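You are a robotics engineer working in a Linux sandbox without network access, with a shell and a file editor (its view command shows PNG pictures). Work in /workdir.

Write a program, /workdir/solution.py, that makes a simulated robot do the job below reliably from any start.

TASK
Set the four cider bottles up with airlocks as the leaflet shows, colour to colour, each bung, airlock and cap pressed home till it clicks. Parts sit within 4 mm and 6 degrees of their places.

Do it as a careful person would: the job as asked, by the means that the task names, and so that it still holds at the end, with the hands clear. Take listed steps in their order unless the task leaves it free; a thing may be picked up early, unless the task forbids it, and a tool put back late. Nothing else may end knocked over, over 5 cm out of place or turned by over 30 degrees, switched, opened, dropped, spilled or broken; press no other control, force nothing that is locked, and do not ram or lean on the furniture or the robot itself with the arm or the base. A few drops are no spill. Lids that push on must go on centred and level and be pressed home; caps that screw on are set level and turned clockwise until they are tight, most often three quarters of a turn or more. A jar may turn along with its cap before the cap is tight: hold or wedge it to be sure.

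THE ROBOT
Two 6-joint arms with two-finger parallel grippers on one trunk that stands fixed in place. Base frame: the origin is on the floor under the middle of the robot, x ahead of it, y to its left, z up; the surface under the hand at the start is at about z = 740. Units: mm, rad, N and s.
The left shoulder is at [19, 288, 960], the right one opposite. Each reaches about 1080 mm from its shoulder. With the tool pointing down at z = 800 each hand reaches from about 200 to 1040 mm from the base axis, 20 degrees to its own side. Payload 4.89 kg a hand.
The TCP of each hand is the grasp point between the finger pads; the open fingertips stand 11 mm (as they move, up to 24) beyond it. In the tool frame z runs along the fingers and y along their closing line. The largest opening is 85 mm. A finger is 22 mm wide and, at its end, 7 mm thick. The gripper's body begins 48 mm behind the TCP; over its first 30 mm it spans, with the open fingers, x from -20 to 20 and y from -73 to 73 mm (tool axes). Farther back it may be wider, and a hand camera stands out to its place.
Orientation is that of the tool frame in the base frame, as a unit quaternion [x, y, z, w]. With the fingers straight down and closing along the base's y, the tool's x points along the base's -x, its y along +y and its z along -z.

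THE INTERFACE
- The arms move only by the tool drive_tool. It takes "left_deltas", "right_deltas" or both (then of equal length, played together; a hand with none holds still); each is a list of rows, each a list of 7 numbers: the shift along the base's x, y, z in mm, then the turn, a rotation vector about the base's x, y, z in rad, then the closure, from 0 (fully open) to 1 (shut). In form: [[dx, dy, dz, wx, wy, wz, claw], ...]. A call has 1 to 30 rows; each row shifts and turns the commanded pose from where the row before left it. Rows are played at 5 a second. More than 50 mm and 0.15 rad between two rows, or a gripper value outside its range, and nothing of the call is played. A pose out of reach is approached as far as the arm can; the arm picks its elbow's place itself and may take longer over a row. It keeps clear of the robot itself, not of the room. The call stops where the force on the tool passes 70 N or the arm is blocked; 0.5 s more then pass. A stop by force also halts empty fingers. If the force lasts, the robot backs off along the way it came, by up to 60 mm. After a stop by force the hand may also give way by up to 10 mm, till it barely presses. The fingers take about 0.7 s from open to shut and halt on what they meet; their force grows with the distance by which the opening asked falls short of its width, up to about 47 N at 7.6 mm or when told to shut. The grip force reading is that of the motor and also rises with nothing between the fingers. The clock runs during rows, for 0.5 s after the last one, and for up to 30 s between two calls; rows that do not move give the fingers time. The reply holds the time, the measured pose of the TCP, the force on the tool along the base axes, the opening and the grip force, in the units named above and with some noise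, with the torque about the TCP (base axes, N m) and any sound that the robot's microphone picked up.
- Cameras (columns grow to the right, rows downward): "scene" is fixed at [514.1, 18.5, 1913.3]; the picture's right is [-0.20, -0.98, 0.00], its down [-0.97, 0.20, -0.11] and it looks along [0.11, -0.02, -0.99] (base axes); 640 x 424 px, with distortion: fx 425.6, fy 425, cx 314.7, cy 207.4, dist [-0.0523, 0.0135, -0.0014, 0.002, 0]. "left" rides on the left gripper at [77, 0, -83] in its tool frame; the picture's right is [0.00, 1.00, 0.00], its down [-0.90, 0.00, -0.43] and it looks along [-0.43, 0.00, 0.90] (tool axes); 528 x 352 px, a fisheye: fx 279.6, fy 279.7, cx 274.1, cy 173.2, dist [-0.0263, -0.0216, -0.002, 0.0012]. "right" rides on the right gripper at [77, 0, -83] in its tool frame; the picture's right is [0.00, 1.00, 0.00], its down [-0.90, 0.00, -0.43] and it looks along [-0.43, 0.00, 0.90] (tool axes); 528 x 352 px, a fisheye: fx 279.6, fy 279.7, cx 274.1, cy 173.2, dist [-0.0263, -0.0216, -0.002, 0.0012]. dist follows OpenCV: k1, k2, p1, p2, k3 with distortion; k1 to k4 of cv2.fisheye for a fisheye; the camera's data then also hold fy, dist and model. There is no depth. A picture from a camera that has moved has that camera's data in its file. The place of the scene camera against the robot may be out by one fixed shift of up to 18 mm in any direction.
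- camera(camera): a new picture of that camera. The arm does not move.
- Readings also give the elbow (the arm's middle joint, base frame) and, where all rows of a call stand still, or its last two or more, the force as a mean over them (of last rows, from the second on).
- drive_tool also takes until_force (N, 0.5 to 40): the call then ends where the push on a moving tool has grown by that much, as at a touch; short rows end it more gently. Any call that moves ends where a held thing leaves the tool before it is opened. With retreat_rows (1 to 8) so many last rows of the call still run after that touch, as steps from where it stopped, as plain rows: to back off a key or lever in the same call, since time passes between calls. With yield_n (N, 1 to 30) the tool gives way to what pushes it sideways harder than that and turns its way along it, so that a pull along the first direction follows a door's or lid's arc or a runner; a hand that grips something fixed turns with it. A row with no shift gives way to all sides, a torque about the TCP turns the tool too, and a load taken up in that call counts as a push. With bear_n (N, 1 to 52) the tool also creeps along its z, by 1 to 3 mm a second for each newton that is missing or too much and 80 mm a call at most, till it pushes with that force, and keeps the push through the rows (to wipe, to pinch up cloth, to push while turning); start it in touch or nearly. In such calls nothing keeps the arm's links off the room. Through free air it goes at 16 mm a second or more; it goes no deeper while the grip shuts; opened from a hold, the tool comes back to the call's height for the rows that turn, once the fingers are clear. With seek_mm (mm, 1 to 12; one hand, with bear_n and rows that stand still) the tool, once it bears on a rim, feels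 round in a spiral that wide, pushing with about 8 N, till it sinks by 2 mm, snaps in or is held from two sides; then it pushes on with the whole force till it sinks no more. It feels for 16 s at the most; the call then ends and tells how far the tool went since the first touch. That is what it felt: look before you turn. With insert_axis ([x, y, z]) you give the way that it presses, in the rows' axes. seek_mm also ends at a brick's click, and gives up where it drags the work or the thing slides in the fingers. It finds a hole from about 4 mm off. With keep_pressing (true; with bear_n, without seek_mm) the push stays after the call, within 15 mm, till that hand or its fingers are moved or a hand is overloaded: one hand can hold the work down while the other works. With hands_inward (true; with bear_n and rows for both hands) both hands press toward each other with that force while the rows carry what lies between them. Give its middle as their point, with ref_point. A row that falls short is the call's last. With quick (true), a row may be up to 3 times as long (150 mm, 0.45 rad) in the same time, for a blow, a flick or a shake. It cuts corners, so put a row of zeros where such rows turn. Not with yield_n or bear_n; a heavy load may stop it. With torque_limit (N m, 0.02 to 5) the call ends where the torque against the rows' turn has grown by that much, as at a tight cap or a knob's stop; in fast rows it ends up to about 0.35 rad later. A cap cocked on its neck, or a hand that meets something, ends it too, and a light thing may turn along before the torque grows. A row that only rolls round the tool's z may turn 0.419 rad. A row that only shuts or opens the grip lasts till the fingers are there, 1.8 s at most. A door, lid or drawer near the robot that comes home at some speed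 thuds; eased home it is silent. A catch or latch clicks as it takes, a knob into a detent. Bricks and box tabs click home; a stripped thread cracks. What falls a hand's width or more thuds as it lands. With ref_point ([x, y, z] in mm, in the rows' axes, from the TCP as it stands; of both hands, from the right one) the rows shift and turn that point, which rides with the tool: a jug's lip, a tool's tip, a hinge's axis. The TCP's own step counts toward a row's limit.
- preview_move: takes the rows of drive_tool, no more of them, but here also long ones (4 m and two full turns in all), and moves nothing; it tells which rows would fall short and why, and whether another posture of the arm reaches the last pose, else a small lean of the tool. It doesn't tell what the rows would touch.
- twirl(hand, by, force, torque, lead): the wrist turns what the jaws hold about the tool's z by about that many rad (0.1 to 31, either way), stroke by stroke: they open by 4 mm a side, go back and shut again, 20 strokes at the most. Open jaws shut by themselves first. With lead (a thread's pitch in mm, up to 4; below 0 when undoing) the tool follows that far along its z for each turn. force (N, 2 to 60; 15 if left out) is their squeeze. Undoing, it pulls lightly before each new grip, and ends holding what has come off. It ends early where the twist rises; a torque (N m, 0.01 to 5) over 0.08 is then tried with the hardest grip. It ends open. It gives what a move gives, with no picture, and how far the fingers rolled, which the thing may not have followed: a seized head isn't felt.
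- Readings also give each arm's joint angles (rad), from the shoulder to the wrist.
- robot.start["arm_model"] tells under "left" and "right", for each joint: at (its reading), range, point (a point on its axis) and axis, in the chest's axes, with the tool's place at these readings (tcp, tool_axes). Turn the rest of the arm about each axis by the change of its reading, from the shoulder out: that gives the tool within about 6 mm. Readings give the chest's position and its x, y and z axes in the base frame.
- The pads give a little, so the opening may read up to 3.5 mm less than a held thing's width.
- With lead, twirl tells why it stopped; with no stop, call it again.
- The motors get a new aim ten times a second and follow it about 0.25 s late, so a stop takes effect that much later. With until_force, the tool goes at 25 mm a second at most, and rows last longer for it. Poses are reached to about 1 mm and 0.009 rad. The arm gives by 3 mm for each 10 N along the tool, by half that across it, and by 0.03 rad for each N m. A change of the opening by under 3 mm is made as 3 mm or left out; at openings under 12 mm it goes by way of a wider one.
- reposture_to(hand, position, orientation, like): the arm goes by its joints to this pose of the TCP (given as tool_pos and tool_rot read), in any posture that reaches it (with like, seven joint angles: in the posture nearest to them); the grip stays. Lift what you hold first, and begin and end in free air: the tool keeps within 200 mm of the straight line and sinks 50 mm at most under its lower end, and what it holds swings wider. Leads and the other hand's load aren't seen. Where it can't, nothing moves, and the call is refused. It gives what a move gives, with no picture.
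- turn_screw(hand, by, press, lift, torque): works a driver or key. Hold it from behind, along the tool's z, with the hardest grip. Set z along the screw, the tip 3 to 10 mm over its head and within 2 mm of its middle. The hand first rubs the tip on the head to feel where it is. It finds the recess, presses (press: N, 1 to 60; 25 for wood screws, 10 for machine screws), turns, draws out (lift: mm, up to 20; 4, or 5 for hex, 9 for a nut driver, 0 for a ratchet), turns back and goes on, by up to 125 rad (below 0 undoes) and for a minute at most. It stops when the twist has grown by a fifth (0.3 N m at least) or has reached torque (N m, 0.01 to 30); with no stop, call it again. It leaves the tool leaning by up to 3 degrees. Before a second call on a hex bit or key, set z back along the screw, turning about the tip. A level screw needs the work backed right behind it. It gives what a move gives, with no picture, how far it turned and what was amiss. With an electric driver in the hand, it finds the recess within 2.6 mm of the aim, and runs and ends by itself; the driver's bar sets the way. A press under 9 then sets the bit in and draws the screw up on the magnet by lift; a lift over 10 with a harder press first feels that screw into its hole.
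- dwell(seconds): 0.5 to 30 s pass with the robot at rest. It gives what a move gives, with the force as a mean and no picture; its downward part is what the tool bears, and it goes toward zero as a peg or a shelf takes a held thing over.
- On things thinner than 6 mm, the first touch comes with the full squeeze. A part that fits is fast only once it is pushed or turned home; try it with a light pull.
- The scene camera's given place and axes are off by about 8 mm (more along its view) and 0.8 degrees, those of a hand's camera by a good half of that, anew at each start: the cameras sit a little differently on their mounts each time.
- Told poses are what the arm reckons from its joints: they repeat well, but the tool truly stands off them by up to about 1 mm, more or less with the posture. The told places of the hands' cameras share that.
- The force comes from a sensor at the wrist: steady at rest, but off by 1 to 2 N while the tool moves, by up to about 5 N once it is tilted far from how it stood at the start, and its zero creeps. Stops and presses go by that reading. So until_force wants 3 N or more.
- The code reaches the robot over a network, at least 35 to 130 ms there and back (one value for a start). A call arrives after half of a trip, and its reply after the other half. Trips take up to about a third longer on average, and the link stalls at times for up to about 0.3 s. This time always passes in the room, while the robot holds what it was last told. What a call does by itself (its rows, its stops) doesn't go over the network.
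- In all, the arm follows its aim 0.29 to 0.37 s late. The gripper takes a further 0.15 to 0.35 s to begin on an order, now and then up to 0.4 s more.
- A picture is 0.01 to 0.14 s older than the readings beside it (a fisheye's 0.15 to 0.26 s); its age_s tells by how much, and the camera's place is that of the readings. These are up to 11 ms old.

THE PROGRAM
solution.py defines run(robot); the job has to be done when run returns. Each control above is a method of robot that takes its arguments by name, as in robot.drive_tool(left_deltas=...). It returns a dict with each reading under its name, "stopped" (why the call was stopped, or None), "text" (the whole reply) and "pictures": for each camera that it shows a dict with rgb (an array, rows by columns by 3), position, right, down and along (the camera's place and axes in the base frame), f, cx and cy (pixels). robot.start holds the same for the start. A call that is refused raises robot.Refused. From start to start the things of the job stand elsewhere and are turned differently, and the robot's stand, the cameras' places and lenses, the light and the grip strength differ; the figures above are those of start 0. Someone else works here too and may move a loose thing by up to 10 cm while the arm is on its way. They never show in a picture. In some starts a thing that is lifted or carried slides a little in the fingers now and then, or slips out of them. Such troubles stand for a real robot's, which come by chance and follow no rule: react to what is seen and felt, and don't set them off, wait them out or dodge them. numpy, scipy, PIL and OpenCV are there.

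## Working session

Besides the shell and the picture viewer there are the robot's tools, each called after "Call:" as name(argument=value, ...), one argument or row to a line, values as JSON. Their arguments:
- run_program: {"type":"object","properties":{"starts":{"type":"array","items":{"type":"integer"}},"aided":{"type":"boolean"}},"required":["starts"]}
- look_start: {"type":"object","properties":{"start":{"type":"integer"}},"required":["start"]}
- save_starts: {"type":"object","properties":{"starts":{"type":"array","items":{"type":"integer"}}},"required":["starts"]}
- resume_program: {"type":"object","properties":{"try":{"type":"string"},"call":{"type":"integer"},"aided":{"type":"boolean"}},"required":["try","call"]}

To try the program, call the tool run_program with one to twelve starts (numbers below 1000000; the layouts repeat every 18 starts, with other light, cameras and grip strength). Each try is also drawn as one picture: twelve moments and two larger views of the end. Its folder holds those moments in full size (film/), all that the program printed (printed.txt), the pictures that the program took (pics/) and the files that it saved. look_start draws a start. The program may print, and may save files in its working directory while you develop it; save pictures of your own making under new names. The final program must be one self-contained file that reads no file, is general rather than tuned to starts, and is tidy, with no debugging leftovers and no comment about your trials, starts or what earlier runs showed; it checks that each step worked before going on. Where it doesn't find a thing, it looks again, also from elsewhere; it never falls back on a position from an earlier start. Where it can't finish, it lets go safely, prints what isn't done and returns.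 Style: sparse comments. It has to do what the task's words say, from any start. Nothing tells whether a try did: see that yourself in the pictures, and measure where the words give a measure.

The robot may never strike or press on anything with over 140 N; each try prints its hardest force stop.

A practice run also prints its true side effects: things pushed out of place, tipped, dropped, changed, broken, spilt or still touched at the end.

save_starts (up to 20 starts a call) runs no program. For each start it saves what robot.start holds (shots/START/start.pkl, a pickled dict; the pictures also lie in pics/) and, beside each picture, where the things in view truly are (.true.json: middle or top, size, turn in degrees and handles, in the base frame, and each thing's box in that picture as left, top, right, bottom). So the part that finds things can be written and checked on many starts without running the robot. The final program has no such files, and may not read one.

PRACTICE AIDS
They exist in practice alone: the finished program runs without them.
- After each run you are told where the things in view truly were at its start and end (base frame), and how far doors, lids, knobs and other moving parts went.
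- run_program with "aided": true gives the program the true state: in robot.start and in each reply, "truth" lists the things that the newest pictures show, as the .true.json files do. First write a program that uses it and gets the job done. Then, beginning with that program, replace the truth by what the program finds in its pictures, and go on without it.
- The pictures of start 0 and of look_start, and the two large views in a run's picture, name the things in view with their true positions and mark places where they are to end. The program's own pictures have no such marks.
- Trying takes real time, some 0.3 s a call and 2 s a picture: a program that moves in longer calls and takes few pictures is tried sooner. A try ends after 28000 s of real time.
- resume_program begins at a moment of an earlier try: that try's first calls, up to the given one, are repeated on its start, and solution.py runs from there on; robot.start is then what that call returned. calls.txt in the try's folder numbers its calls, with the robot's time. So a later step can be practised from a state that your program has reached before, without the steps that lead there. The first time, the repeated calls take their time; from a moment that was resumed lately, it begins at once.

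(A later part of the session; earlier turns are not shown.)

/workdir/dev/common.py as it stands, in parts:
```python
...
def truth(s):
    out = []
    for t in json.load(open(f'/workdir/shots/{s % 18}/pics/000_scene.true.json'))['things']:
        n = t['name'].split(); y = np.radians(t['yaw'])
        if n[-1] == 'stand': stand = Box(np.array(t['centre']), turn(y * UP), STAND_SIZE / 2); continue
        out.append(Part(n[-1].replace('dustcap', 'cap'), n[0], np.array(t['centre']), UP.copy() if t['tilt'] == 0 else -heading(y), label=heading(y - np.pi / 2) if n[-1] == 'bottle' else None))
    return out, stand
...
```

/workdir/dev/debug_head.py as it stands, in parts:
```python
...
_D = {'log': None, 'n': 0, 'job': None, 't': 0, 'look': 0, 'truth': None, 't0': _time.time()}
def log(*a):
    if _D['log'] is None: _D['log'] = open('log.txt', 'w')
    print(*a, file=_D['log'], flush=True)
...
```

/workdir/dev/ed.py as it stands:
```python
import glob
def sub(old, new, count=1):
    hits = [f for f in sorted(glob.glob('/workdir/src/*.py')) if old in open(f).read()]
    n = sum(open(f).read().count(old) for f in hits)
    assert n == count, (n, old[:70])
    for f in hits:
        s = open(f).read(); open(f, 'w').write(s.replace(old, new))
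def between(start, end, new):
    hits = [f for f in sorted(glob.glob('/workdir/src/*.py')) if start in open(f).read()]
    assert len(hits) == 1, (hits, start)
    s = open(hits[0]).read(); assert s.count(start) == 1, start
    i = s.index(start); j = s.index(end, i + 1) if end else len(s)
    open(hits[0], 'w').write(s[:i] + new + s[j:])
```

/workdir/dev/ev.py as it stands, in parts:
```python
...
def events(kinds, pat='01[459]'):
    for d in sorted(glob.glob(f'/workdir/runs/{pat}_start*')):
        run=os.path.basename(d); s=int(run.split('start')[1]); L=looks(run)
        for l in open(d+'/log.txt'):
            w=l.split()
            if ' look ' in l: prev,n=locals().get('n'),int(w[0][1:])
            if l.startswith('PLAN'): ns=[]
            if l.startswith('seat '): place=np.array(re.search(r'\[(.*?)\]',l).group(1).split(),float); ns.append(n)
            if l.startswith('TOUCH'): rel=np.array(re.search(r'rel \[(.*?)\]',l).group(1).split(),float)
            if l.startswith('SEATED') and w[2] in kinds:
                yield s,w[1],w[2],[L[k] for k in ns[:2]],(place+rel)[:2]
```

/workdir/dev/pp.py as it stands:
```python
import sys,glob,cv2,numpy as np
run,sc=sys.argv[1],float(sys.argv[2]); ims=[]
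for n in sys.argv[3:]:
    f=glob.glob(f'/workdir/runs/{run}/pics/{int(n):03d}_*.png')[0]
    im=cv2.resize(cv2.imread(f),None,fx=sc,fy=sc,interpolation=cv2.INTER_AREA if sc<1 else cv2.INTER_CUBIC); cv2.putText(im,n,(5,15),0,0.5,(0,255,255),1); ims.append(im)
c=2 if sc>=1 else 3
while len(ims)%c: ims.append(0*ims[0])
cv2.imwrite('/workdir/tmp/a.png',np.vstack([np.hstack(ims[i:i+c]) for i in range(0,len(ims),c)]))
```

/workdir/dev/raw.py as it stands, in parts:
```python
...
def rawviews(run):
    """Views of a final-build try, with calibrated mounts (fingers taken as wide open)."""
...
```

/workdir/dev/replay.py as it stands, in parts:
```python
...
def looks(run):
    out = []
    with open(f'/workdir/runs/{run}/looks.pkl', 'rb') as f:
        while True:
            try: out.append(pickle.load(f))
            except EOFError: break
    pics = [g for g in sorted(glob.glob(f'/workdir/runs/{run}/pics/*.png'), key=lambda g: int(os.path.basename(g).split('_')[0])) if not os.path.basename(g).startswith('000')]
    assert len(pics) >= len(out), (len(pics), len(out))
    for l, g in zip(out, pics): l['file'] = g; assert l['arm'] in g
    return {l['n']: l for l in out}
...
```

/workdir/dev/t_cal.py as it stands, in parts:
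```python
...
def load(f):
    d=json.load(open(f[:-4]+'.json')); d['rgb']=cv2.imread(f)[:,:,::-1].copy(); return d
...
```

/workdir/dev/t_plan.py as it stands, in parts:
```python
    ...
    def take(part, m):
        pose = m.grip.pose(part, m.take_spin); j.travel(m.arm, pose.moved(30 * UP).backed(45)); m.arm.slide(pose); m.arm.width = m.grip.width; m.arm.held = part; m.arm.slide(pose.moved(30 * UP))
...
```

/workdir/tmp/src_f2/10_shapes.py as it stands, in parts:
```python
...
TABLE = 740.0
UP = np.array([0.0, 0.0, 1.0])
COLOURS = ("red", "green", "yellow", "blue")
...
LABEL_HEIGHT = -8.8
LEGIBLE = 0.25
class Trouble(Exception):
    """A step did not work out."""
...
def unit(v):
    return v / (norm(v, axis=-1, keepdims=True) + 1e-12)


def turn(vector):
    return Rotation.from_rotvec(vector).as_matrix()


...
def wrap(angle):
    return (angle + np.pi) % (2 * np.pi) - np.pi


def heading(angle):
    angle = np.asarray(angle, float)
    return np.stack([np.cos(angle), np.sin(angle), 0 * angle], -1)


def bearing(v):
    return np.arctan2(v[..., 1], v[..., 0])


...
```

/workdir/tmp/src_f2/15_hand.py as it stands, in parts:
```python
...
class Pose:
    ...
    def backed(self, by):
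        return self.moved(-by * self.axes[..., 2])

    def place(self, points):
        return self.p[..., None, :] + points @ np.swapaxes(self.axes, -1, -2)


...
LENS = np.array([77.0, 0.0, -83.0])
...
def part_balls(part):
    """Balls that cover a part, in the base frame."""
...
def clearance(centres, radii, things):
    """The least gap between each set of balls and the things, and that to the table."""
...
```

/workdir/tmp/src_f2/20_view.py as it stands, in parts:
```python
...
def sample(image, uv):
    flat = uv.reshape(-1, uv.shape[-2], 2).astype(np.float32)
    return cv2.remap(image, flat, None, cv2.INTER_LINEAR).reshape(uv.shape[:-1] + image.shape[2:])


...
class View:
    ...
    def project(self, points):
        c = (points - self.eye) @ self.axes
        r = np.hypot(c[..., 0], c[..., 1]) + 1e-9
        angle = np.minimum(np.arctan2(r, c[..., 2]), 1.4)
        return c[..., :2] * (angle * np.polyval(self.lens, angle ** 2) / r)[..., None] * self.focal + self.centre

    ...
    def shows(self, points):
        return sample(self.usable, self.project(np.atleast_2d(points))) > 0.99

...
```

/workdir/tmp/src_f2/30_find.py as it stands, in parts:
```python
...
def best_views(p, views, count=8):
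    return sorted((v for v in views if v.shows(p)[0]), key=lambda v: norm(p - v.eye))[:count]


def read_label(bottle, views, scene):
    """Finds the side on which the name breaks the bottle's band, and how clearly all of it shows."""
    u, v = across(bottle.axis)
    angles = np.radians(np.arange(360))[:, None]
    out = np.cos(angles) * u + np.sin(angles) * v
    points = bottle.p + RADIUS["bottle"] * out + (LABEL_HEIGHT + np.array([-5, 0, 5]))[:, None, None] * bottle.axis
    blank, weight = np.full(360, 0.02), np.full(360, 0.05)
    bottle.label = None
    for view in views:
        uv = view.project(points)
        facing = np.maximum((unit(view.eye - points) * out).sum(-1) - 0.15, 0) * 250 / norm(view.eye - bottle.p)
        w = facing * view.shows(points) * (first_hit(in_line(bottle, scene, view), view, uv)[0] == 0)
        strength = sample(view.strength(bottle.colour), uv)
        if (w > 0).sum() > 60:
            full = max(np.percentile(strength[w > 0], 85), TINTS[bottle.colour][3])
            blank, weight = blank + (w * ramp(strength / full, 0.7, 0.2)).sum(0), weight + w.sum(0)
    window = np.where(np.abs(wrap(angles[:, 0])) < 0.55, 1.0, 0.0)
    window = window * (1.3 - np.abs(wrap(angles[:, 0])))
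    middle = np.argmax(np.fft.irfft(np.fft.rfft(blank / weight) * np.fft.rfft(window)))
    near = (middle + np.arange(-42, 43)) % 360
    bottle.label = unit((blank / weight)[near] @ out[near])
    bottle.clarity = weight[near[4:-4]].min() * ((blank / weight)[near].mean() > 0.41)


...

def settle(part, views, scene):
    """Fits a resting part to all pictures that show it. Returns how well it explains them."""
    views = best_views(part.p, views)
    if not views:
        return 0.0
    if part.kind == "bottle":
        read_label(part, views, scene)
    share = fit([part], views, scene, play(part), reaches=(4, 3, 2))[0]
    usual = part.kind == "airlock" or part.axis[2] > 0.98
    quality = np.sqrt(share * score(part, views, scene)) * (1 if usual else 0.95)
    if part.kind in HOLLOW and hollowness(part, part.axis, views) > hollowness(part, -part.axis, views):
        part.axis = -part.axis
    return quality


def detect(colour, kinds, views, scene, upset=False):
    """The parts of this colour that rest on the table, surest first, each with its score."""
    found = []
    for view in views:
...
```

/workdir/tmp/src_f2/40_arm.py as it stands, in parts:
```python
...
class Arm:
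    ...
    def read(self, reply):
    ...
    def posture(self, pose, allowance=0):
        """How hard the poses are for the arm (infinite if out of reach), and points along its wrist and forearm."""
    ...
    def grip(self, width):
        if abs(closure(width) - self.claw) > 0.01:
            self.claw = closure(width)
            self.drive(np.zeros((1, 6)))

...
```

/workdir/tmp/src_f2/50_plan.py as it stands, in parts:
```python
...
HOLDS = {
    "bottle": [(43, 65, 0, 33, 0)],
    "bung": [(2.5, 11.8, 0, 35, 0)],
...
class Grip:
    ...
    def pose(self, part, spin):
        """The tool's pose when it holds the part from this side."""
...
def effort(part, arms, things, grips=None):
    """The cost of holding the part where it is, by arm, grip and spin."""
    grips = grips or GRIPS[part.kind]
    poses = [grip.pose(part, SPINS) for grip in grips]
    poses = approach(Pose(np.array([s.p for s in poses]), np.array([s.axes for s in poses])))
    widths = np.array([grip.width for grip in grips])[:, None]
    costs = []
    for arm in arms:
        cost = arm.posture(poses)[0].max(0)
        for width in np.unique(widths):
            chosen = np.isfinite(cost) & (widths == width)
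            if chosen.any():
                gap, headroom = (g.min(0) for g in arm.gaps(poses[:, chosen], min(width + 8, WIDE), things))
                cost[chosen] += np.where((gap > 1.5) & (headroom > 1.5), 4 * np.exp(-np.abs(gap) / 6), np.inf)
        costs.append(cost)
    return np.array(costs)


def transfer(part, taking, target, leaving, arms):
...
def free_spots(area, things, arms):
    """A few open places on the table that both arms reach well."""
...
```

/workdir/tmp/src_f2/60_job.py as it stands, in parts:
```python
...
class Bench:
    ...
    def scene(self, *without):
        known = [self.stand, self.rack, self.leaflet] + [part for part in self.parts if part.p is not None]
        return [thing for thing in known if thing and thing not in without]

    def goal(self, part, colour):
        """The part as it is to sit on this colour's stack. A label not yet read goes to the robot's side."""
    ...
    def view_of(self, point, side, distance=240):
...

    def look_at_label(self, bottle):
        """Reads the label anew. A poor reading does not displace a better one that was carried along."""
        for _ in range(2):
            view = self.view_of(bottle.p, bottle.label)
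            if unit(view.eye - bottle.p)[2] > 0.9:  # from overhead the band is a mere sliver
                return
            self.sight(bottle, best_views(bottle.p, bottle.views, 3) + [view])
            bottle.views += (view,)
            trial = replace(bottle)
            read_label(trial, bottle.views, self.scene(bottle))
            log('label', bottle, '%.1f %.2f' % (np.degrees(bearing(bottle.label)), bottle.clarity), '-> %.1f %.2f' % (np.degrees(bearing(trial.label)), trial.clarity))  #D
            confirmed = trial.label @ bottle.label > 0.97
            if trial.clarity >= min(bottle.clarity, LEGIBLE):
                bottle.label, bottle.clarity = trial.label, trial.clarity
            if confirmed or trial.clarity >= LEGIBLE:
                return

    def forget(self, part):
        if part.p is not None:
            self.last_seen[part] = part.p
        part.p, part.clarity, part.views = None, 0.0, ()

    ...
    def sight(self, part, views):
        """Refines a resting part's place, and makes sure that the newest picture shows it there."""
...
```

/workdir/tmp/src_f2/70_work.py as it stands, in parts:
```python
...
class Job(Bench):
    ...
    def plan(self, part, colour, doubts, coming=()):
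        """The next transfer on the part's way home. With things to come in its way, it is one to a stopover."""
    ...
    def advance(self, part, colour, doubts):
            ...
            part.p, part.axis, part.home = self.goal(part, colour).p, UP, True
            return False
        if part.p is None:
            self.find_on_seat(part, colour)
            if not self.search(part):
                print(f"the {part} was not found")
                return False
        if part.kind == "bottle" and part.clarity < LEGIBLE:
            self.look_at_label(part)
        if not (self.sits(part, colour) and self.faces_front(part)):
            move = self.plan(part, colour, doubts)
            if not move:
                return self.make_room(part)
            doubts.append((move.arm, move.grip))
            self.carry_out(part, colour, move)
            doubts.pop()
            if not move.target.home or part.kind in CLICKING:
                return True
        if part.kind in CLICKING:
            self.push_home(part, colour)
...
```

```bash
cd /workdir/dev && python - <<'E'
from ed import *
between('    def look_at_label(self, bottle):','    def forget(self','''    def look_at_label(self, bottle):
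        """Reads the label anew, from as many sides as that takes. A poor reading does not displace a better one."""
        for swing in (0, 0.9, -0.9):
            view = self.view_of(bottle.p, turn(swing * UP) @ bottle.label)
            if abs(unit(view.eye - bottle.p) @ bottle.axis) > 0.9:  # end on, the band is a mere sliver
                continue
            self.sight(bottle, best_views(bottle.p, bottle.views, 3) + [view])
            bottle.views += (view,)
            trial = replace(bottle)
            read_label(trial, bottle.views, self.scene(bottle))
            log('label', bottle, '%.1f %.2f' % (np.degrees(bearing(bottle.label)), bottle.clarity), '-> %.1f %.2f' % (np.degrees(bearing(trial.label)), trial.clarity))  #D
            if trial.clarity >= min(bottle.clarity, LEGIBLE):
                bottle.label, bottle.clarity = trial.label, trial.clarity
            if trial.clarity >= LEGIBLE:
                return

''')
sub('''    bottle.clarity = weight[near[4:-4]].min() *''','''    bottle.clarity = weight[near[np.r_[4:20, -20:-4]]].min() *''')
sub('and how clearly all of it shows','and how clearly both its ends show')
sub('''            self.look_at_label(part)
            part.clarity = max(part.clarity, LEGIBLE)
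''','''            self.look_at_label(part)
            if part.label @ self.goal(part, colour).label > 0.97:  # it can't be shown any better
                part.clarity = max(part.clarity, LEGIBLE)
''')
E
cat > t_l.py <<'E'
from raw import *
j,vs=rawviews('021_start960661')
def travel(arm,pose): j.arm=arm; arm.pose=pose
j.travel=travel
for a in j.arms: a.grip=lambda w:None; a.look=(lambda a:lambda: a.pose.place(LENS[None])[0])(a)
for c in COLOURS:
    b=[p for p in j.parts if p.kind=='bottle' and p.colour==c][0]; print(c,b.clarity); b.clarity=1; g=j.goal(b,c); b.p,b.label=g.p,g.label
    for sw in (0,.9,-.9,1.1,-1.1,1.3,-1.3):
        d=unit(j.view_of(b.p,turn(sw*UP)@b.label)-b.p); print('  ',sw,j.arm.name,'swing %.0f slope %.0f'%(np.degrees(wrap(bearing(d)-bearing(b.label))),np.degrees(np.arcsin(d[2]))),end='')
    print()
E
python t_l.py; ls ../runs/021_start524916/pics/*.png | sed 's/.*\///' | sort -n | sed -n '68,140p' | sed 's/_left.png/l/;s/_right.png/r/' | tr '\n' ' '
```

```text
red 2.5822841906521776
   0 left swing 75 slope 72   0.9 left swing 52 slope 58   -0.9 right swing -52 slope 72   1.1 right swing 98 slope 45   -1.1 right swing -98 slope 45   1.3 right swing 109 slope 45   -1.3 right swing -109 slope 45
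green 0.05
   0 right swing 0 slope 72   0.9 right swing 52 slope 72   -0.9 right swing -52 slope 72   1.1 right swing 98 slope 45   -1.1 right swing -98 slope 45   1.3 right swing 109 slope 45   -1.3 right swing -109 slope 45
yellow 2.5772485582028692
   0 right swing 0 slope 72   0.9 right swing 52 slope 72   -0.9 right swing -52 slope 72   1.1 right swing 63 slope 72   -1.1 right swing -98 slope 45   1.3 right swing 109 slope 45   -1.3 right swing -109 slope 45
blue 1.619797752814534
   0 right swing 0 slope 72   0.9 left swing 52 slope 45   -0.9 left swing -52 slope 72   1.1 left swing 63 slope 45   -1.1 left swing -63 slope 72   1.3 left swing 74 slope 45   -1.3 left swing -74 slope 72
373r 377r 385l 389l 393l 397l 402l 411r 414r 423r 429r 447r 451r 459l 463l 467l 471l 475l 485r 488r 496r 500r 504r 509r 513r 519r 522r 530r 537r 569r 576l 580l 585l 589l 593l 597l 601l 605l 615r 618r 626r 632r 650r 654r 661l 665l 669l 674l 678l 687r 690r 698r 705r 718r 722r 726r 730r 734r 741r 744r 752r 758r 789r 796l 803r 807r 815l 819l 825l 828l 834l 836l 844l 
```

```bash
cd /workdir/dev && cat > t_l2.py <<'E'
from common import *
import re
for f in sorted(glob.glob('/workdir/runs/0[12][024579]_start*/log.txt')):
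    s=int(f.split('start')[1].split('/')[0]); n={}
    for l in open(f):
        w=l.split()
        if l.startswith('PLAN') and w[2]=='bottle': plan=re.findall(r'\[(.*?)\]',l)[1].split(); n[w[1]]=n.get(w[1],0)+1
        if l.startswith('label') and len(w)==8:
            a,c,b,d=float(w[3]),float(w[4]),float(w[6]),float(w[7]); e=(b-a+180)%360-180
            if d>0.7 and c>0.26 and abs(e)>2.2 and w[1] in n:
                L=[];F=open(f.replace('log.txt','looks.pkl'),'rb')
                for i in range(21): st=pickle.load(F)['state']
                p=[p for p in st['parts'] if p['kind']=='bottle' and p['colour']==w[1]][0]; t=[t for t in truth(s)[0] if t.kind=='bottle' and t.colour==w[1]][0]
                print(f[14:-8],w[1],'take',n[w[1]],plan,'clarity',c,'err %.1f'%e,'| survey err %.1f cl %.2f'%(np.degrees(wrap(bearing(t.label)-bearing(p['label']))),p['clarity']),p['p']-t.p)
E
python t_l2.py
```

```text
014_start36 blue take 1 ['0.', '190.', '190.'] clarity 1.42 err -5.1 | survey err -0.7 cl 1.42 [ 0.7  -0.08  0.  ]
014_start44 green take 1 ['0.', '180.', '180.'] clarity 1.08 err -4.2 | survey err -2.4 cl 0.23 [-0.29  0.92  0.  ]
014_start44 blue take 1 ['15.', '150.', '150.'] clarity 1.13 err 2.8 | survey err 0.3 cl 0.25 [0.51 0.65 0.  ]
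015_start50 green take 1 ['0.', '170.', '170.'] clarity 0.88 err 3.2 | survey err -0.4 cl 0.88 [-1.13  1.45  0.  ]
017_start49 blue take 1 ['0.', '90.', '90.'] clarity 0.87 err -4.6 | survey err 2.2 cl 0.05 [ 0.03  0.93 -0.  ]
017_start49 blue take 2 ['0.', '240.', '240.'] clarity 0.9 err 3.1 | survey err 2.2 cl 0.05 [ 0.03  0.93 -0.  ]
017_start52 red take 2 ['0.', '170.', '170.'] clarity 0.55 err 4.5 | survey err 25.3 cl 0.00 [ 0.37 -0.19  0.  ]
019_start15648 red take 2 ['0.', '160.', '160.'] clarity 0.28 err -4.5 | survey err 25.3 cl 0.00 [-0.4  -0.76 -0.  ]
019_start188457 green take 1 ['0.', '260.', '260.'] clarity 0.77 err 4.5 | survey err 9.9 cl 0.00 [0.77 1.22 0.  ]
019_start329885 green take 1 ['0.', '260.', '260.'] clarity 0.67 err 3.8 | survey err 12.3 cl 0.05 [-1.49  1.17  0.  ]
019_start898984 red take 1 ['15.', '170.', '170.'] clarity 2.34 err 3.2 | survey err -0.1 cl 2.34 [-0.48 -0.62  0.  ]
020_start15648 blue take 1 ['15.', '110.', '110.'] clarity 0.39 err 4.4 | survey err 1.6 cl 0.39 [-0.14 -0.21 -0.  ]
```

```bash
cd /workdir && python dev/pp.py 021_start524916 0.7 355 373 385 411 429 485 488 530 537 569 576 580
```

```text
(no output)
```

View /workdir/tmp/a.png

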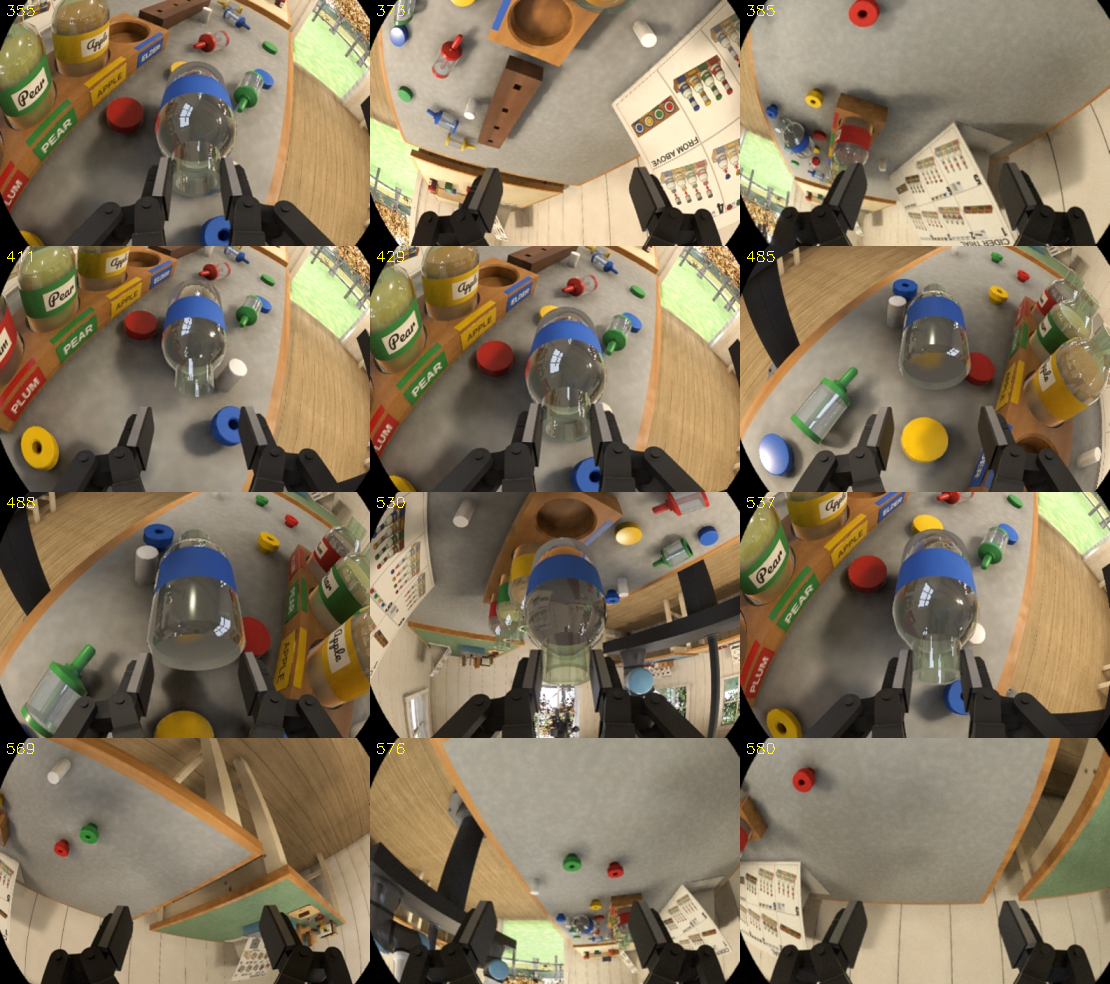

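```bash
cd /workdir && cat dev/exp2.py dev/build.py; sed -n '315,333p' runs/021_start524916/calls.txt | tr '\n' ';'; cd dev; cat > t_b.py <<'E'
from raw import *
j,vs=rawviews('021_start524916')
for c in COLOURS[:3]:
    b=[p for p in j.parts if p.kind=='bottle' and p.colour==c][0]; b.clarity=1; g=j.goal(b,c); b.p,b.label,b.home=g.p,g.label,True; j.stacks[c].append(b)
b=[p for p in j.parts if p.kind=='bottle' and p.colour=='blue'][0]; b.p=None
pickle.dump(([(p.p,p.axis) for p in j.parts]),open('/workdir/tmp/x.pkl','wb'))
for f,q in detect('blue',['bottle'],[vs[n] for n in (313,318,326,330)],j.scene(),True): print(f.p,f.axis,q)
a=j.arm=j.arms[1]; a.pose=a.aim=vs[340].pose.backed(100); a.width=60
def follow(way,**k): print('  leg',len(way.p),way.p[-1],way.axes[-1][:,2],'x %.0f'%np.degrees(bearing(-way.axes[-1][:,0])),'swing',np.degrees(a.swing(way)).round()[::3]); a.pose=a.aim=way[-1]
a.follow=follow; a.grip=lambda w:None; a.look=lambda:None
print(a.pose.p,a.pose.axes[:,2],np.degrees(a.swing(a.pose)),a.posture(a.pose)[0])
for s in heading([2.0,-2.0]):
    try: j.view_of(np.array([645,-25,740.]),s,330)
    except Trouble as e: print(e)
E
python t_b.py
```

```text
_advance = Job.advance
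_done = set()
def _tumbling(job, part, colour, doubts):
    _D['mishaps'] = 0
    if part.kind == 'bottle' or part in _done or part.p is None: return _advance(job, part, colour, doubts)
    _done.add(part)
    tilt, h = dict(red=(30, 45), green=(90, 12), yellow=(120, 30), blue=(60, 35))[colour]
    things = job.scene(part); spot = free_spots(job.area, things, job.arms)[0]; t = np.radians(tilt)
    taking = effort(part, job.arms, things)
    stops = [replace(part, p=spot + (part.size + h) * UP, axis=np.cos(t) * UP + np.sin(t) * heading(a)) for a in (0.3, 2, 4.2)]
    m = cheapest([transfer(part, taking, s, effort(s, job.arms, things), job.arms) for s in stops])
    if not m: return _advance(job, part, colour, doubts)
    log('TUMBLE', part, tilt, m.target.p)
    job.take(part, m); job.travel(m.arm, m.grip.pose(m.target, m.leave_spin))
    m.arm.held = None; m.arm.grip(m.grip.width + 25)
    raise Trouble(f'xx {part} tumbled')
Job.advance = _tumbling
import sys, glob, re
mode = sys.argv[1]
files = sorted(glob.glob('/workdir/src/*.py'))
src = ''.join(open(f).read() for f in files)
if mode == 'final':
    src = ''.join(l for l in src.splitlines(True) if not l.rstrip().endswith('#D')).rstrip() + '\n'
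else:
    src += '\n\n' + open('/workdir/dev/debug_head.py').read()
    for f in sys.argv[2:]: src += open(f).read()
open('/workdir/solution.py', 'w').write(src)
compile(src, 'solution.py', 'exec'); print(len(src.splitlines()), 'lines')
315 492.8 s camera;316 494.9 s drive_tool;317 496.1 s drive_tool;318 497.2 s drive_tool;319 498.7 s drive_tool;320 500.6 s drive_tool;321 502.2 s drive_tool;322 504.5 s drive_tool;323 506.0 s drive_tool;324 507.7 s drive_tool;325 509.3 s drive_tool;326 510.8 s drive_tool;327 518.4 s drive_tool;328 519.3 s drive_tool;329 520.4 s drive_tool;330 521.5 s drive_tool;331 522.9 s drive_tool;332 523.0 s camera;333 527.0 s drive_tool;[656.08 -31.97 773.2 ] [-0.45  0.89 -0.  ] 0.7505100729556543
[602.31 115.62 827.75] [ 0.25 -0.84 -0.48] 48.17040566792721 1.355270536391419
the right arm finds no clear way
the right arm finds no clear way
```

```bash
cd /workdir/dev && sed -i 's/^a=j.arm=j.arms\[1\];/j.arms[0].pose=j.arms[0].aim=j.arms[0].rest; a=j.arm=j.arms[1];/' t_b.py && python t_b.py; grep -n "jointsof\|def ik\|def joints" *.py | head
```

```text
[656.08 -31.97 773.2 ] [-0.45  0.89 -0.  ] 0.7505100729556543
[602.31 115.62 827.75] [ 0.25 -0.84 -0.48] 48.17040566792721 1.355270536391419
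  leg 2 [578.97  89.54 827.75] [ 0.25 -0.84 -0.48] x 142 swing [48.]
  leg 27 [520.56  19.53 939.97] [ 0.25 -0.43 -0.87] x -60 swing [47. 42. 37. 32. 29. 29. 31. 36. 40.]
  leg 6 [601.99  93.49 939.97] [ 0.25 -0.43 -0.87] x -60 swing [42. 42.]
  leg 15 [ 601.99 -143.49  939.97] [ 0.25  0.43 -0.87] x 60 swing [42. 38. 31. 22. 11.]
```

```bash
cd /workdir/dev && python - <<'E'
from ed import *
sub('''def settle(part, views, scene):''','''def glint(bottle, views):
    """How plainly the glass shows along the flanks of the foot and of the neck."""
    marks = [0.0]
    for view, (radius, height), sign in product(views, ((33, -55), (16.5, 55)), (-1, 1)):
        side = sign * unit(np.cross(bottle.axis, view.eye - bottle.p))
        steps = np.linspace(-1, 1, 9)[:, None]
        strip = bottle.p + (height + 9 * steps[:, None]) * bottle.axis + (radius + 4 * steps) * side
        if view.shows(strip).all():
            profile = np.median(sample(view.balanced, view.project(strip)), 0)
            marks.append(min(np.abs(np.diff(profile, 2, axis=0)).mean(), 0.04))
    return np.mean(marks)


def settle(part, views, scene):''')
sub('''        part.axis = -part.axis
    return quality''','''        part.axis = -part.axis
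    if part.kind == "bottle" and not usual:  # the band looks the same from both ends
        flipped = replace(part, p=part.p + 2 * LABEL_HEIGHT * part.axis, axis=-part.axis)
        log('glint', part.axis, '%.3f %.3f' % (glint(part, views), glint(flipped, views)))  #D
        if glint(flipped, views) > glint(part, views):
            part.p, part.axis = flipped.p, flipped.axis
    return quality''')
sub('''    "bottle": [(43, 65, 0, 33, 0)],''','''    "bottle": [(43, 65, 0, 33, 0), (-3, 26, 6, 66.4, 8)],''')
sub('''    widths = np.array([grip.width for grip in grips])[:, None]
    costs = []
    for arm in arms:
        cost = arm.posture(poses)[0].max(0)
''','''    widths = np.array([grip.width for grip in grips])[:, None]
    swings = (part.kind == "bottle" and part.axis[2] < 0.7) & (widths < 50)  # too heavy to lift level by the neck
    costs = []
    for arm in arms:
        cost = np.where(swings, np.inf, arm.posture(poses)[0].max(0))
''')
E
cat > t_b2.py <<'E'
exec(open('t_b.py').read().split('pickle.dump')[0])
for ns in ((313,318,322,326,330),(337,340),(411,414),(485,488),(496,500,504,509,513),(519,522),(615,618),(687,690),(718,722,726,730,734),(741,744)):
    V=[vs[n] for n in ns]
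    for f,q in detect('blue',['bottle'],V,j.scene(),True)[:1]:
        fl=replace(f,p=f.p-17.6*f.axis,axis=-f.axis)
        print(ns,f.p,f.axis,'%.2f'%q,'%.3f %.3f |'%(glint(f,V),glint(fl,V)),*['%.3f/%.3f'%(glint(f,[v]),glint(fl,[v])) for v in V])
sol.log_plan=lambda *a:None
b.p,b.axis,b.label=f.p,f.axis,f.label; j.arms[0].pose=j.arms[0].rest
m=j.plan(b,'blue',[]); print(m and (m.cost,m.arm.name,m.grip,m.target.p,m.target.axis,m.grip.pose(b,m.take_spin).axes))
E
python t_b2.py
```

```text
(313, 318, 322, 326, 330) [655.98 -31.8  773.2 ] [-0.45  0.89 -0.  ] 0.75 0.037 0.015 | 0.027/0.015 0.031/0.011 0.028/0.016 0.032/0.010 0.032/0.010
(496, 500, 504, 509, 513) [653.57 -16.15 773.2 ] [-0.45  0.89  0.  ] 0.75 0.036 0.015 | 0.028/0.010 0.030/0.013 0.028/0.011 0.032/0.013 0.032/0.015
(718, 722, 726, 730, 734) [653.19  -9.15 773.2 ] [-0.41  0.91  0.  ] 0.75 0.036 0.015 | 0.026/0.010 0.032/0.013 0.028/0.015 0.032/0.013 0.032/0.012
(np.float64(15.89161324513615), 'right', Grip(pitch=np.float64(-1.0471975511965976), height=np.float64(12.026279441628827), setback=6, width=66.4, cost=8, roll=0.0), array([ 805.54, -125.85,  817.  ]), array([0., 0., 1.]), array([[-0.49,  0.87, -0.03],
       [ 0.73,  0.39, -0.56],
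       [-0.48, -0.3 , -0.83]]))
```

```bash
cd /workdir && cat > dev/exp3.py <<'E'
_advance = Job.advance
_done = set()
def _tumbling(job, part, colour, doubts):
    _D['mishaps'] = 0
    if part.kind != 'bottle': return False
    if part in _done or part.p is None: return _advance(job, part, colour, doubts)
    _done.add(part)
    tilt, h = dict(red=(42, 78), green=(90, 38), yellow=(42, 78), blue=(90, 38))[colour]
    things = job.scene(part); t = np.radians(tilt)
    taking = effort(part, job.arms, things)
    spots = [part.p * [1, 1, 0] + TABLE * UP] + free_spots(job.area, things, job.arms)[:2]
    stops = [replace(part, p=spot + h * UP, axis=np.cos(t) * UP + np.sin(t) * heading(a + part.p[0]), label=unit(np.array([.1, .2, 1]))) for spot in spots for a in (0.3, 2.4, 4.5)]
    stops = [s for s in stops if clearance(part_balls(s)[:, :3], 5, things)[0] > 5]
    ms = [transfer(part, taking, s, effort(s, job.arms, things), job.arms) for s in stops]
    m = next((m for m in ms if m.cost < 14), None)
    if not m: return _advance(job, part, colour, doubts)
    log('TUMBLE', part, tilt, m.target.p, m.target.axis)
    job.take(part, m); job.travel(m.arm, m.grip.pose(m.target, m.leave_spin))
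    m.arm.held = None; m.arm.grip(85)
    raise Trouble(f'xx {part} tumbled')
Job.advance = _tumbling
_around = Job.search_around
def _logged(job, *a):
    try: _around(job, *a)
    except Trouble as t:
        log('SUPPRESSED', t); raise
Job.search_around = _logged
E
python dev/build.py dev dev/exp3.py; cd dev; for i in 1 0; do python t_plan.py $i 2>&1 | tail -1; done
```

```text
1637 lines
1 73s [5, 5, 5, 5] rbot:l+45(6.7) gbot:l-45(8.5) ybot:l+15(1.2) rbun:l+45(2.8) gbun:l+30(1.4) rair:r-45(2.0) gair:r+45(1.4) yair:r+120(8.8)> yair:l+45(1.5) bair:r+60(3.2)
0 37s [5, 5, 5, 5] rair:r+45(1.5) gair:r+45(1.7) yair:r-45(2.4) bair:r+45(1.6) wflo:r+15(1.8)
```

Call:
run_program(
  starts=[524916,960661,149645,156176,245817],
)

```text
start 524916: the program ran to its end; ended at 1474 s after 869 calls; force stops 0; side effects: none; picture: runs/022_start524916/film.png
truly, at the start (base frame, mm): bottle stand middle [805.0, 0.0, 758.0], turned -90.0 degrees; red label bottle middle [692.0, 251.0, 805.0], turned 142.0 degrees; white float middle [601.0, -17.0, 758.0], turned -101.0 degrees; green label bottle middle [707.0, 529.0, 805.0], turned -41.0 degrees; white float middle [567.0, 308.0, 758.0], turned 171.0 degrees; yellow label bottle middle [902.0, 245.0, 805.0], turned 31.0 degrees; white float middle [923.0, -78.0, 758.0], turned 22.0 degrees; blue label bottle middle [658.0, 51.0, 805.0], turned -92.0 degrees; white float middle [762.0, -342.0, 758.0], turned -23.0 degrees; red bung middle [757.0, 350.0, 753.0], turned -112.0 degrees; red airlock middle [706.0, -230.0, 757.0], turned 72.0 degrees; red dust cap middle [709.0, -31.0, 746.0], turned 98.0 degrees; green bung middle [669.0, 395.0, 753.0], turned 150.0 degrees; green airlock middle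 [612.0, -150.0, 757.0], turned 88.0 degrees; green dust cap middle [596.0, -388.0, 746.0], turned -29.0 degrees; yellow bung middle [709.0, 150.0, 753.0], turned 16.0 degrees
truly, at the end (base frame, mm): bottle stand middle [804.0, 0.0, 758.0], turned -90.0 degrees; red label bottle middle [802.0, 126.0, 817.0], turned -93.0 degrees; white float middle [601.0, -17.0, 758.0], turned -101.0 degrees; green label bottle middle [804.0, 43.0, 817.0], turned -90.0 degrees; white float middle [567.0, 308.0, 758.0], turned 171.0 degrees; yellow label bottle middle [850.0, 226.0, 781.0], turned 179.0 degrees; white float middle [923.0, -78.0, 758.0], turned 22.0 degrees; blue label bottle middle [804.0, -125.0, 817.0], turned -90.0 degrees; white float middle [762.0, -342.0, 758.0], turned -23.0 degrees; red bung middle [757.0, 350.0, 753.0], turned -112.0 degrees; red airlock middle [713.0, -236.0, 757.0], turned -19.0 degrees; red dust cap middle [710.0, -31.0, 746.0], turned 99.0 degrees; green bung middle [669.0, 395.0, 753.0], turned 150.0 degrees; green airlock middle [591.0, -183.0, 757.0], turned -132.0 degrees; green dust cap middle [596.0, -388.0, 746.0], turned -29.0 degrees; yellow bung middle [709.0, 150.0, 753.0], turned 16.0 degrees
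xx red bottle tumbled; looking again
xx green bottle tumbled; looking again
xx yellow bottle tumbled; looking again
the yellow bottle was not found
xx blue bottle tumbled; looking again
the blue bottle is not in the hand; looking again
the yellow bottle was not found
Not done: red bung, red airlock, red float, red cap, green bung, green airlock, green float, green cap, yellow bottle, yellow bung, yellow airlock, yellow float, yellow cap, blue bung, blue airlock, blue float, blue cap.

start 960661: the program ran to its end; ended at 845 s after 523 calls; force stops 0; side effects: none; picture: runs/022_start960661/film.png
truly, at the start (base frame, mm): bottle stand middle [861.0, -52.0, 758.0], turned 109.0 degrees; red label bottle middle [828.0, 392.0, 805.0], turned -60.0 degrees; white float middle [691.0, -159.0, 758.0], turned 34.0 degrees; green label bottle middle [1095.0, 234.0, 805.0], turned 29.0 degrees; white float middle [627.0, 111.0, 758.0], turned -162.0 degrees; yellow label bottle middle [945.0, 259.0, 805.0], turned -101.0 degrees; white float middle [644.0, -402.0, 758.0], turned -69.0 degrees; blue label bottle middle [818.0, 281.0, 805.0], turned -115.0 degrees; white float middle [641.0, 186.0, 758.0], turned -158.0 degrees; red bung middle [729.0, 416.0, 753.0], turned 111.0 degrees; red airlock middle [648.0, -526.0, 757.0], turned -19.0 degrees; red dust cap middle [650.0, 24.0, 746.0], turned 64.0 degrees; green bung middle [659.0, 408.0, 753.0], turned -156.0 degrees; green airlock middle [731.0, -321.0, 757.0], turned -100.0 degrees; green dust cap middle [722.0, -430.0, 746.0], turned 155.0 degrees; yellow bung middle [735.0, 224.0, 753.0], turned -94.0 degrees
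truly, at the end (base frame, mm): bottle stand middle [861.0, -52.0, 758.0], turned 109.0 degrees; red label bottle middle [902.0, -171.0, 817.0], turned 110.0 degrees; white float middle [691.0, -159.0, 758.0], turned 34.0 degrees; green label bottle middle [876.0, -92.0, 817.0], turned 108.0 degrees; white float middle [627.0, 111.0, 758.0], turned -162.0 degrees; yellow label bottle middle [848.0, -12.0, 817.0], turned 104.0 degrees; white float middle [644.0, -402.0, 758.0], turned -69.0 degrees; blue label bottle middle [820.0, 67.0, 817.0], turned 108.0 degrees; white float middle [641.0, 186.0, 758.0], turned -158.0 degrees; red bung middle [729.0, 416.0, 753.0], turned 111.0 degrees; red airlock middle [648.0, -526.0, 757.0], turned -19.0 degrees; red dust cap middle [650.0, 24.0, 746.0], turned 64.0 degrees; green bung middle [659.0, 408.0, 753.0], turned -156.0 degrees; green airlock middle [731.0, -321.0, 757.0], turned -100.0 degrees; green dust cap middle [722.0, -430.0, 746.0], turned 155.0 degrees; yellow bung middle [735.0, 224.0, 753.0], turned -94.0 degrees
xx red bottle tumbled; looking again
the yellow bottle is no longer there; looking again
xx blue bottle tumbled; looking again
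Not done: red bung, red airlock, red float, red cap, green bung, green airlock, green float, green cap, yellow bung, yellow airlock, yellow float, yellow cap, blue bung, blue airlock, blue float, blue cap.

start 149645: the program ran to its end; ended at 790 s after 482 calls; force stops 0; side effects: none; picture: runs/022_start149645/film.png
truly, at the start (base frame, mm): bottle stand middle [749.0, -19.0, 758.0], turned -94.0 degrees; red label bottle middle [931.0, 452.0, 805.0], turned 58.0 degrees; white float middle [605.0, -148.0, 758.0], turned 69.0 degrees; green label bottle middle [676.0, 314.0, 805.0], turned 3.0 degrees; white float middle [564.0, -64.0, 758.0], turned -62.0 degrees; yellow label bottle middle [890.0, 290.0, 805.0], turned 6.0 degrees; white float middle [505.0, 26.0, 758.0], turned 74.0 degrees; blue label bottle middle [651.0, 211.0, 805.0], turned 178.0 degrees; white float middle [504.0, -254.0, 758.0], turned -33.0 degrees; red bung middle [588.0, 287.0, 753.0], turned 88.0 degrees; red airlock middle [564.0, -404.0, 757.0], turned 99.0 degrees; red dust cap middle [684.0, -239.0, 746.0], turned 144.0 degrees; green bung middle [561.0, 151.0, 753.0], turned -1.0 degrees; green airlock middle [650.0, -337.0, 757.0], turned -5.0 degrees; green dust cap middle [894.0, -92.0, 746.0], turned -171.0 degrees; yellow bung middle [551.0, 388.0, 753.0], turned 5.0 degrees
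truly, at the end (base frame, mm): bottle stand middle [747.0, -20.0, 758.0], turned -94.0 degrees; red label bottle middle [756.0, 105.0, 817.0], turned -95.0 degrees; white float middle [605.0, -148.0, 758.0], turned 69.0 degrees; green label bottle middle [751.0, 23.0, 817.0], turned -94.0 degrees; white float middle [564.0, -64.0, 758.0], turned -62.0 degrees; yellow label bottle middle [745.0, -61.0, 817.0], turned -94.0 degrees; white float middle [505.0, 26.0, 758.0], turned 74.0 degrees; blue label bottle middle [739.0, -145.0, 817.0], turned -95.0 degrees; white float middle [504.0, -254.0, 758.0], turned -33.0 degrees; red bung middle [588.0, 287.0, 753.0], turned 88.0 degrees; red airlock middle [564.0, -404.0, 757.0], turned 99.0 degrees; red dust cap middle [684.0, -239.0, 746.0], turned 144.0 degrees; green bung middle [561.0, 151.0, 753.0], turned -1.0 degrees; green airlock middle [650.0, -337.0, 757.0], turned -5.0 degrees; green dust cap middle [894.0, -92.0, 746.0], turned -171.0 degrees; yellow bung middle [551.0, 388.0, 753.0], turned 5.0 degrees
xx red bottle tumbled; looking again
xx green bottle tumbled; looking again
xx yellow bottle tumbled; looking again
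xx blue bottle tumbled; looking again
Not done: red bung, red airlock, red float, red cap, green bung, green airlock, green float, green cap, yellow bung, yellow airlock, yellow float, yellow cap, blue bung, blue airlock, blue float, blue cap.

start 156176: the program ran to its end; ended at 711 s after 435 calls; force stops 0; side effects: none; picture: runs/022_start156176/film.png
truly, at the start (base frame, mm): bottle stand middle [805.0, 0.0, 758.0], turned -90.0 degrees; red label bottle middle [663.0, 183.0, 805.0], turned 159.0 degrees; white float middle [642.0, -132.0, 758.0], turned -23.0 degrees; green label bottle middle [649.0, 491.0, 805.0], turned -90.0 degrees; white float middle [935.0, -7.0, 758.0], turned -104.0 degrees; yellow label bottle middle [806.0, 246.0, 805.0], turned 140.0 degrees; white float middle [580.0, -262.0, 758.0], turned 112.0 degrees; blue label bottle middle [646.0, 373.0, 805.0], turned -129.0 degrees; white float middle [667.0, 58.0, 758.0], turned 10.0 degrees; red bung middle [605.0, 33.0, 753.0], turned 131.0 degrees; red airlock middle [727.0, -444.0, 757.0], turned 124.0 degrees; red dust cap middle [965.0, -108.0, 746.0], turned -169.0 degrees; green bung middle [924.0, 123.0, 753.0], turned 5.0 degrees; green airlock middle [669.0, -337.0, 757.0], turned 73.0 degrees; green dust cap middle [639.0, -248.0, 746.0], turned -110.0 degrees; yellow bung middle [947.0, 330.0, 753.0], turned -102.0 degrees
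truly, at the end (base frame, mm): bottle stand middle [804.0, 0.0, 758.0], turned -90.0 degrees; red label bottle middle [803.0, 126.0, 817.0], turned -90.0 degrees; white float middle [642.0, -132.0, 758.0], turned -23.0 degrees; green label bottle middle [804.0, 43.0, 817.0], turned -91.0 degrees; white float middle [935.0, -7.0, 758.0], turned -104.0 degrees; yellow label bottle middle [804.0, -43.0, 817.0], turned -90.0 degrees; white float middle [580.0, -262.0, 758.0], turned 112.0 degrees; blue label bottle middle [804.0, -127.0, 817.0], turned -90.0 degrees; white float middle [667.0, 58.0, 758.0], turned 10.0 degrees; red bung middle [605.0, 33.0, 753.0], turned 131.0 degrees; red airlock middle [727.0, -444.0, 757.0], turned 124.0 degrees; red dust cap middle [965.0, -108.0, 746.0], turned -169.0 degrees; green bung middle [924.0, 123.0, 753.0], turned 5.0 degrees; green airlock middle [669.0, -337.0, 757.0], turned 73.0 degrees; green dust cap middle [639.0, -248.0, 746.0], turned -110.0 degrees; yellow bung middle [947.0, 330.0, 753.0], turned -102.0 degrees
xx red bottle tumbled; looking again
xx green bottle tumbled; looking again
xx yellow bottle tumbled; looking again
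xx blue bottle tumbled; looking again
the blue bottle is not in the hand; looking again
Not done: red bung, red airlock, red float, red cap, green bung, green airlock, green float, green cap, yellow bung, yellow airlock, yellow float, yellow cap, blue bung, blue airlock, blue float, blue cap.

start 245817: the program ran to its end; ended at 867 s after 526 calls; force stops 0; side effects: none; picture: runs/022_start245817/film.png
truly, at the start (base frame, mm): bottle stand middle [787.0, 97.0, 758.0], turned -85.0 degrees; red label bottle middle [918.0, 471.0, 805.0], turned -89.0 degrees; white float middle [686.0, -11.0, 758.0], turned -166.0 degrees; green label bottle middle [610.0, 504.0, 805.0], turned 75.0 degrees; white float middle [741.0, 342.0, 758.0], turned -60.0 degrees; yellow label bottle middle [926.0, 372.0, 805.0], turned 175.0 degrees; white float middle [892.0, 49.0, 758.0], turned 152.0 degrees; blue label bottle middle [909.0, 265.0, 805.0], turned 79.0 degrees; white float middle [681.0, 138.0, 758.0], turned 32.0 degrees; red bung middle [632.0, 277.0, 753.0], turned 29.0 degrees; red airlock middle [676.0, -156.0, 757.0], turned 18.0 degrees; red dust cap middle [585.0, -272.0, 746.0], turned 177.0 degrees; green bung middle [673.0, 51.0, 753.0], turned -151.0 degrees; green airlock middle [593.0, -148.0, 757.0], turned -80.0 degrees; green dust cap middle [1009.0, -246.0, 746.0], turned -40.0 degrees; yellow bung middle [648.0, 343.0, 753.0], turned 97.0 degrees
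truly, at the end (base frame, mm): bottle stand middle [786.0, 97.0, 758.0], turned -85.0 degrees; red label bottle middle [775.0, 222.0, 817.0], turned -86.0 degrees; white float middle [686.0, -11.0, 758.0], turned -166.0 degrees; green label bottle middle [782.0, 139.0, 817.0], turned -85.0 degrees; white float middle [741.0, 342.0, 758.0], turned -60.0 degrees; yellow label bottle middle [789.0, 55.0, 817.0], turned -85.0 degrees; white float middle [892.0, 49.0, 758.0], turned 152.0 degrees; blue label bottle middle [797.0, -30.0, 817.0], turned -85.0 degrees; white float middle [681.0, 138.0, 758.0], turned 32.0 degrees; red bung middle [632.0, 277.0, 753.0], turned 29.0 degrees; red airlock middle [676.0, -156.0, 757.0], turned 18.0 degrees; red dust cap middle [585.0, -272.0, 746.0], turned 177.0 degrees; green bung middle [673.0, 51.0, 753.0], turned -151.0 degrees; green airlock middle [593.0, -148.0, 757.0], turned -80.0 degrees; green dust cap middle [1009.0, -246.0, 746.0], turned -40.0 degrees; yellow bung middle [648.0, 343.0, 753.0], turned 97.0 degrees
xx red bottle tumbled; looking again
the red bottle is no longer there; looking again
xx green bottle tumbled; looking again
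xx yellow bottle tumbled; looking again
xx blue bottle tumbled; looking again
Not done: red bung, red airlock, red float, red cap, green bung, green airlock, green float, green cap, yellow bung, yellow airlock, yellow float, yellow cap, blue bung, blue airlock, blue float, blue cap.
```

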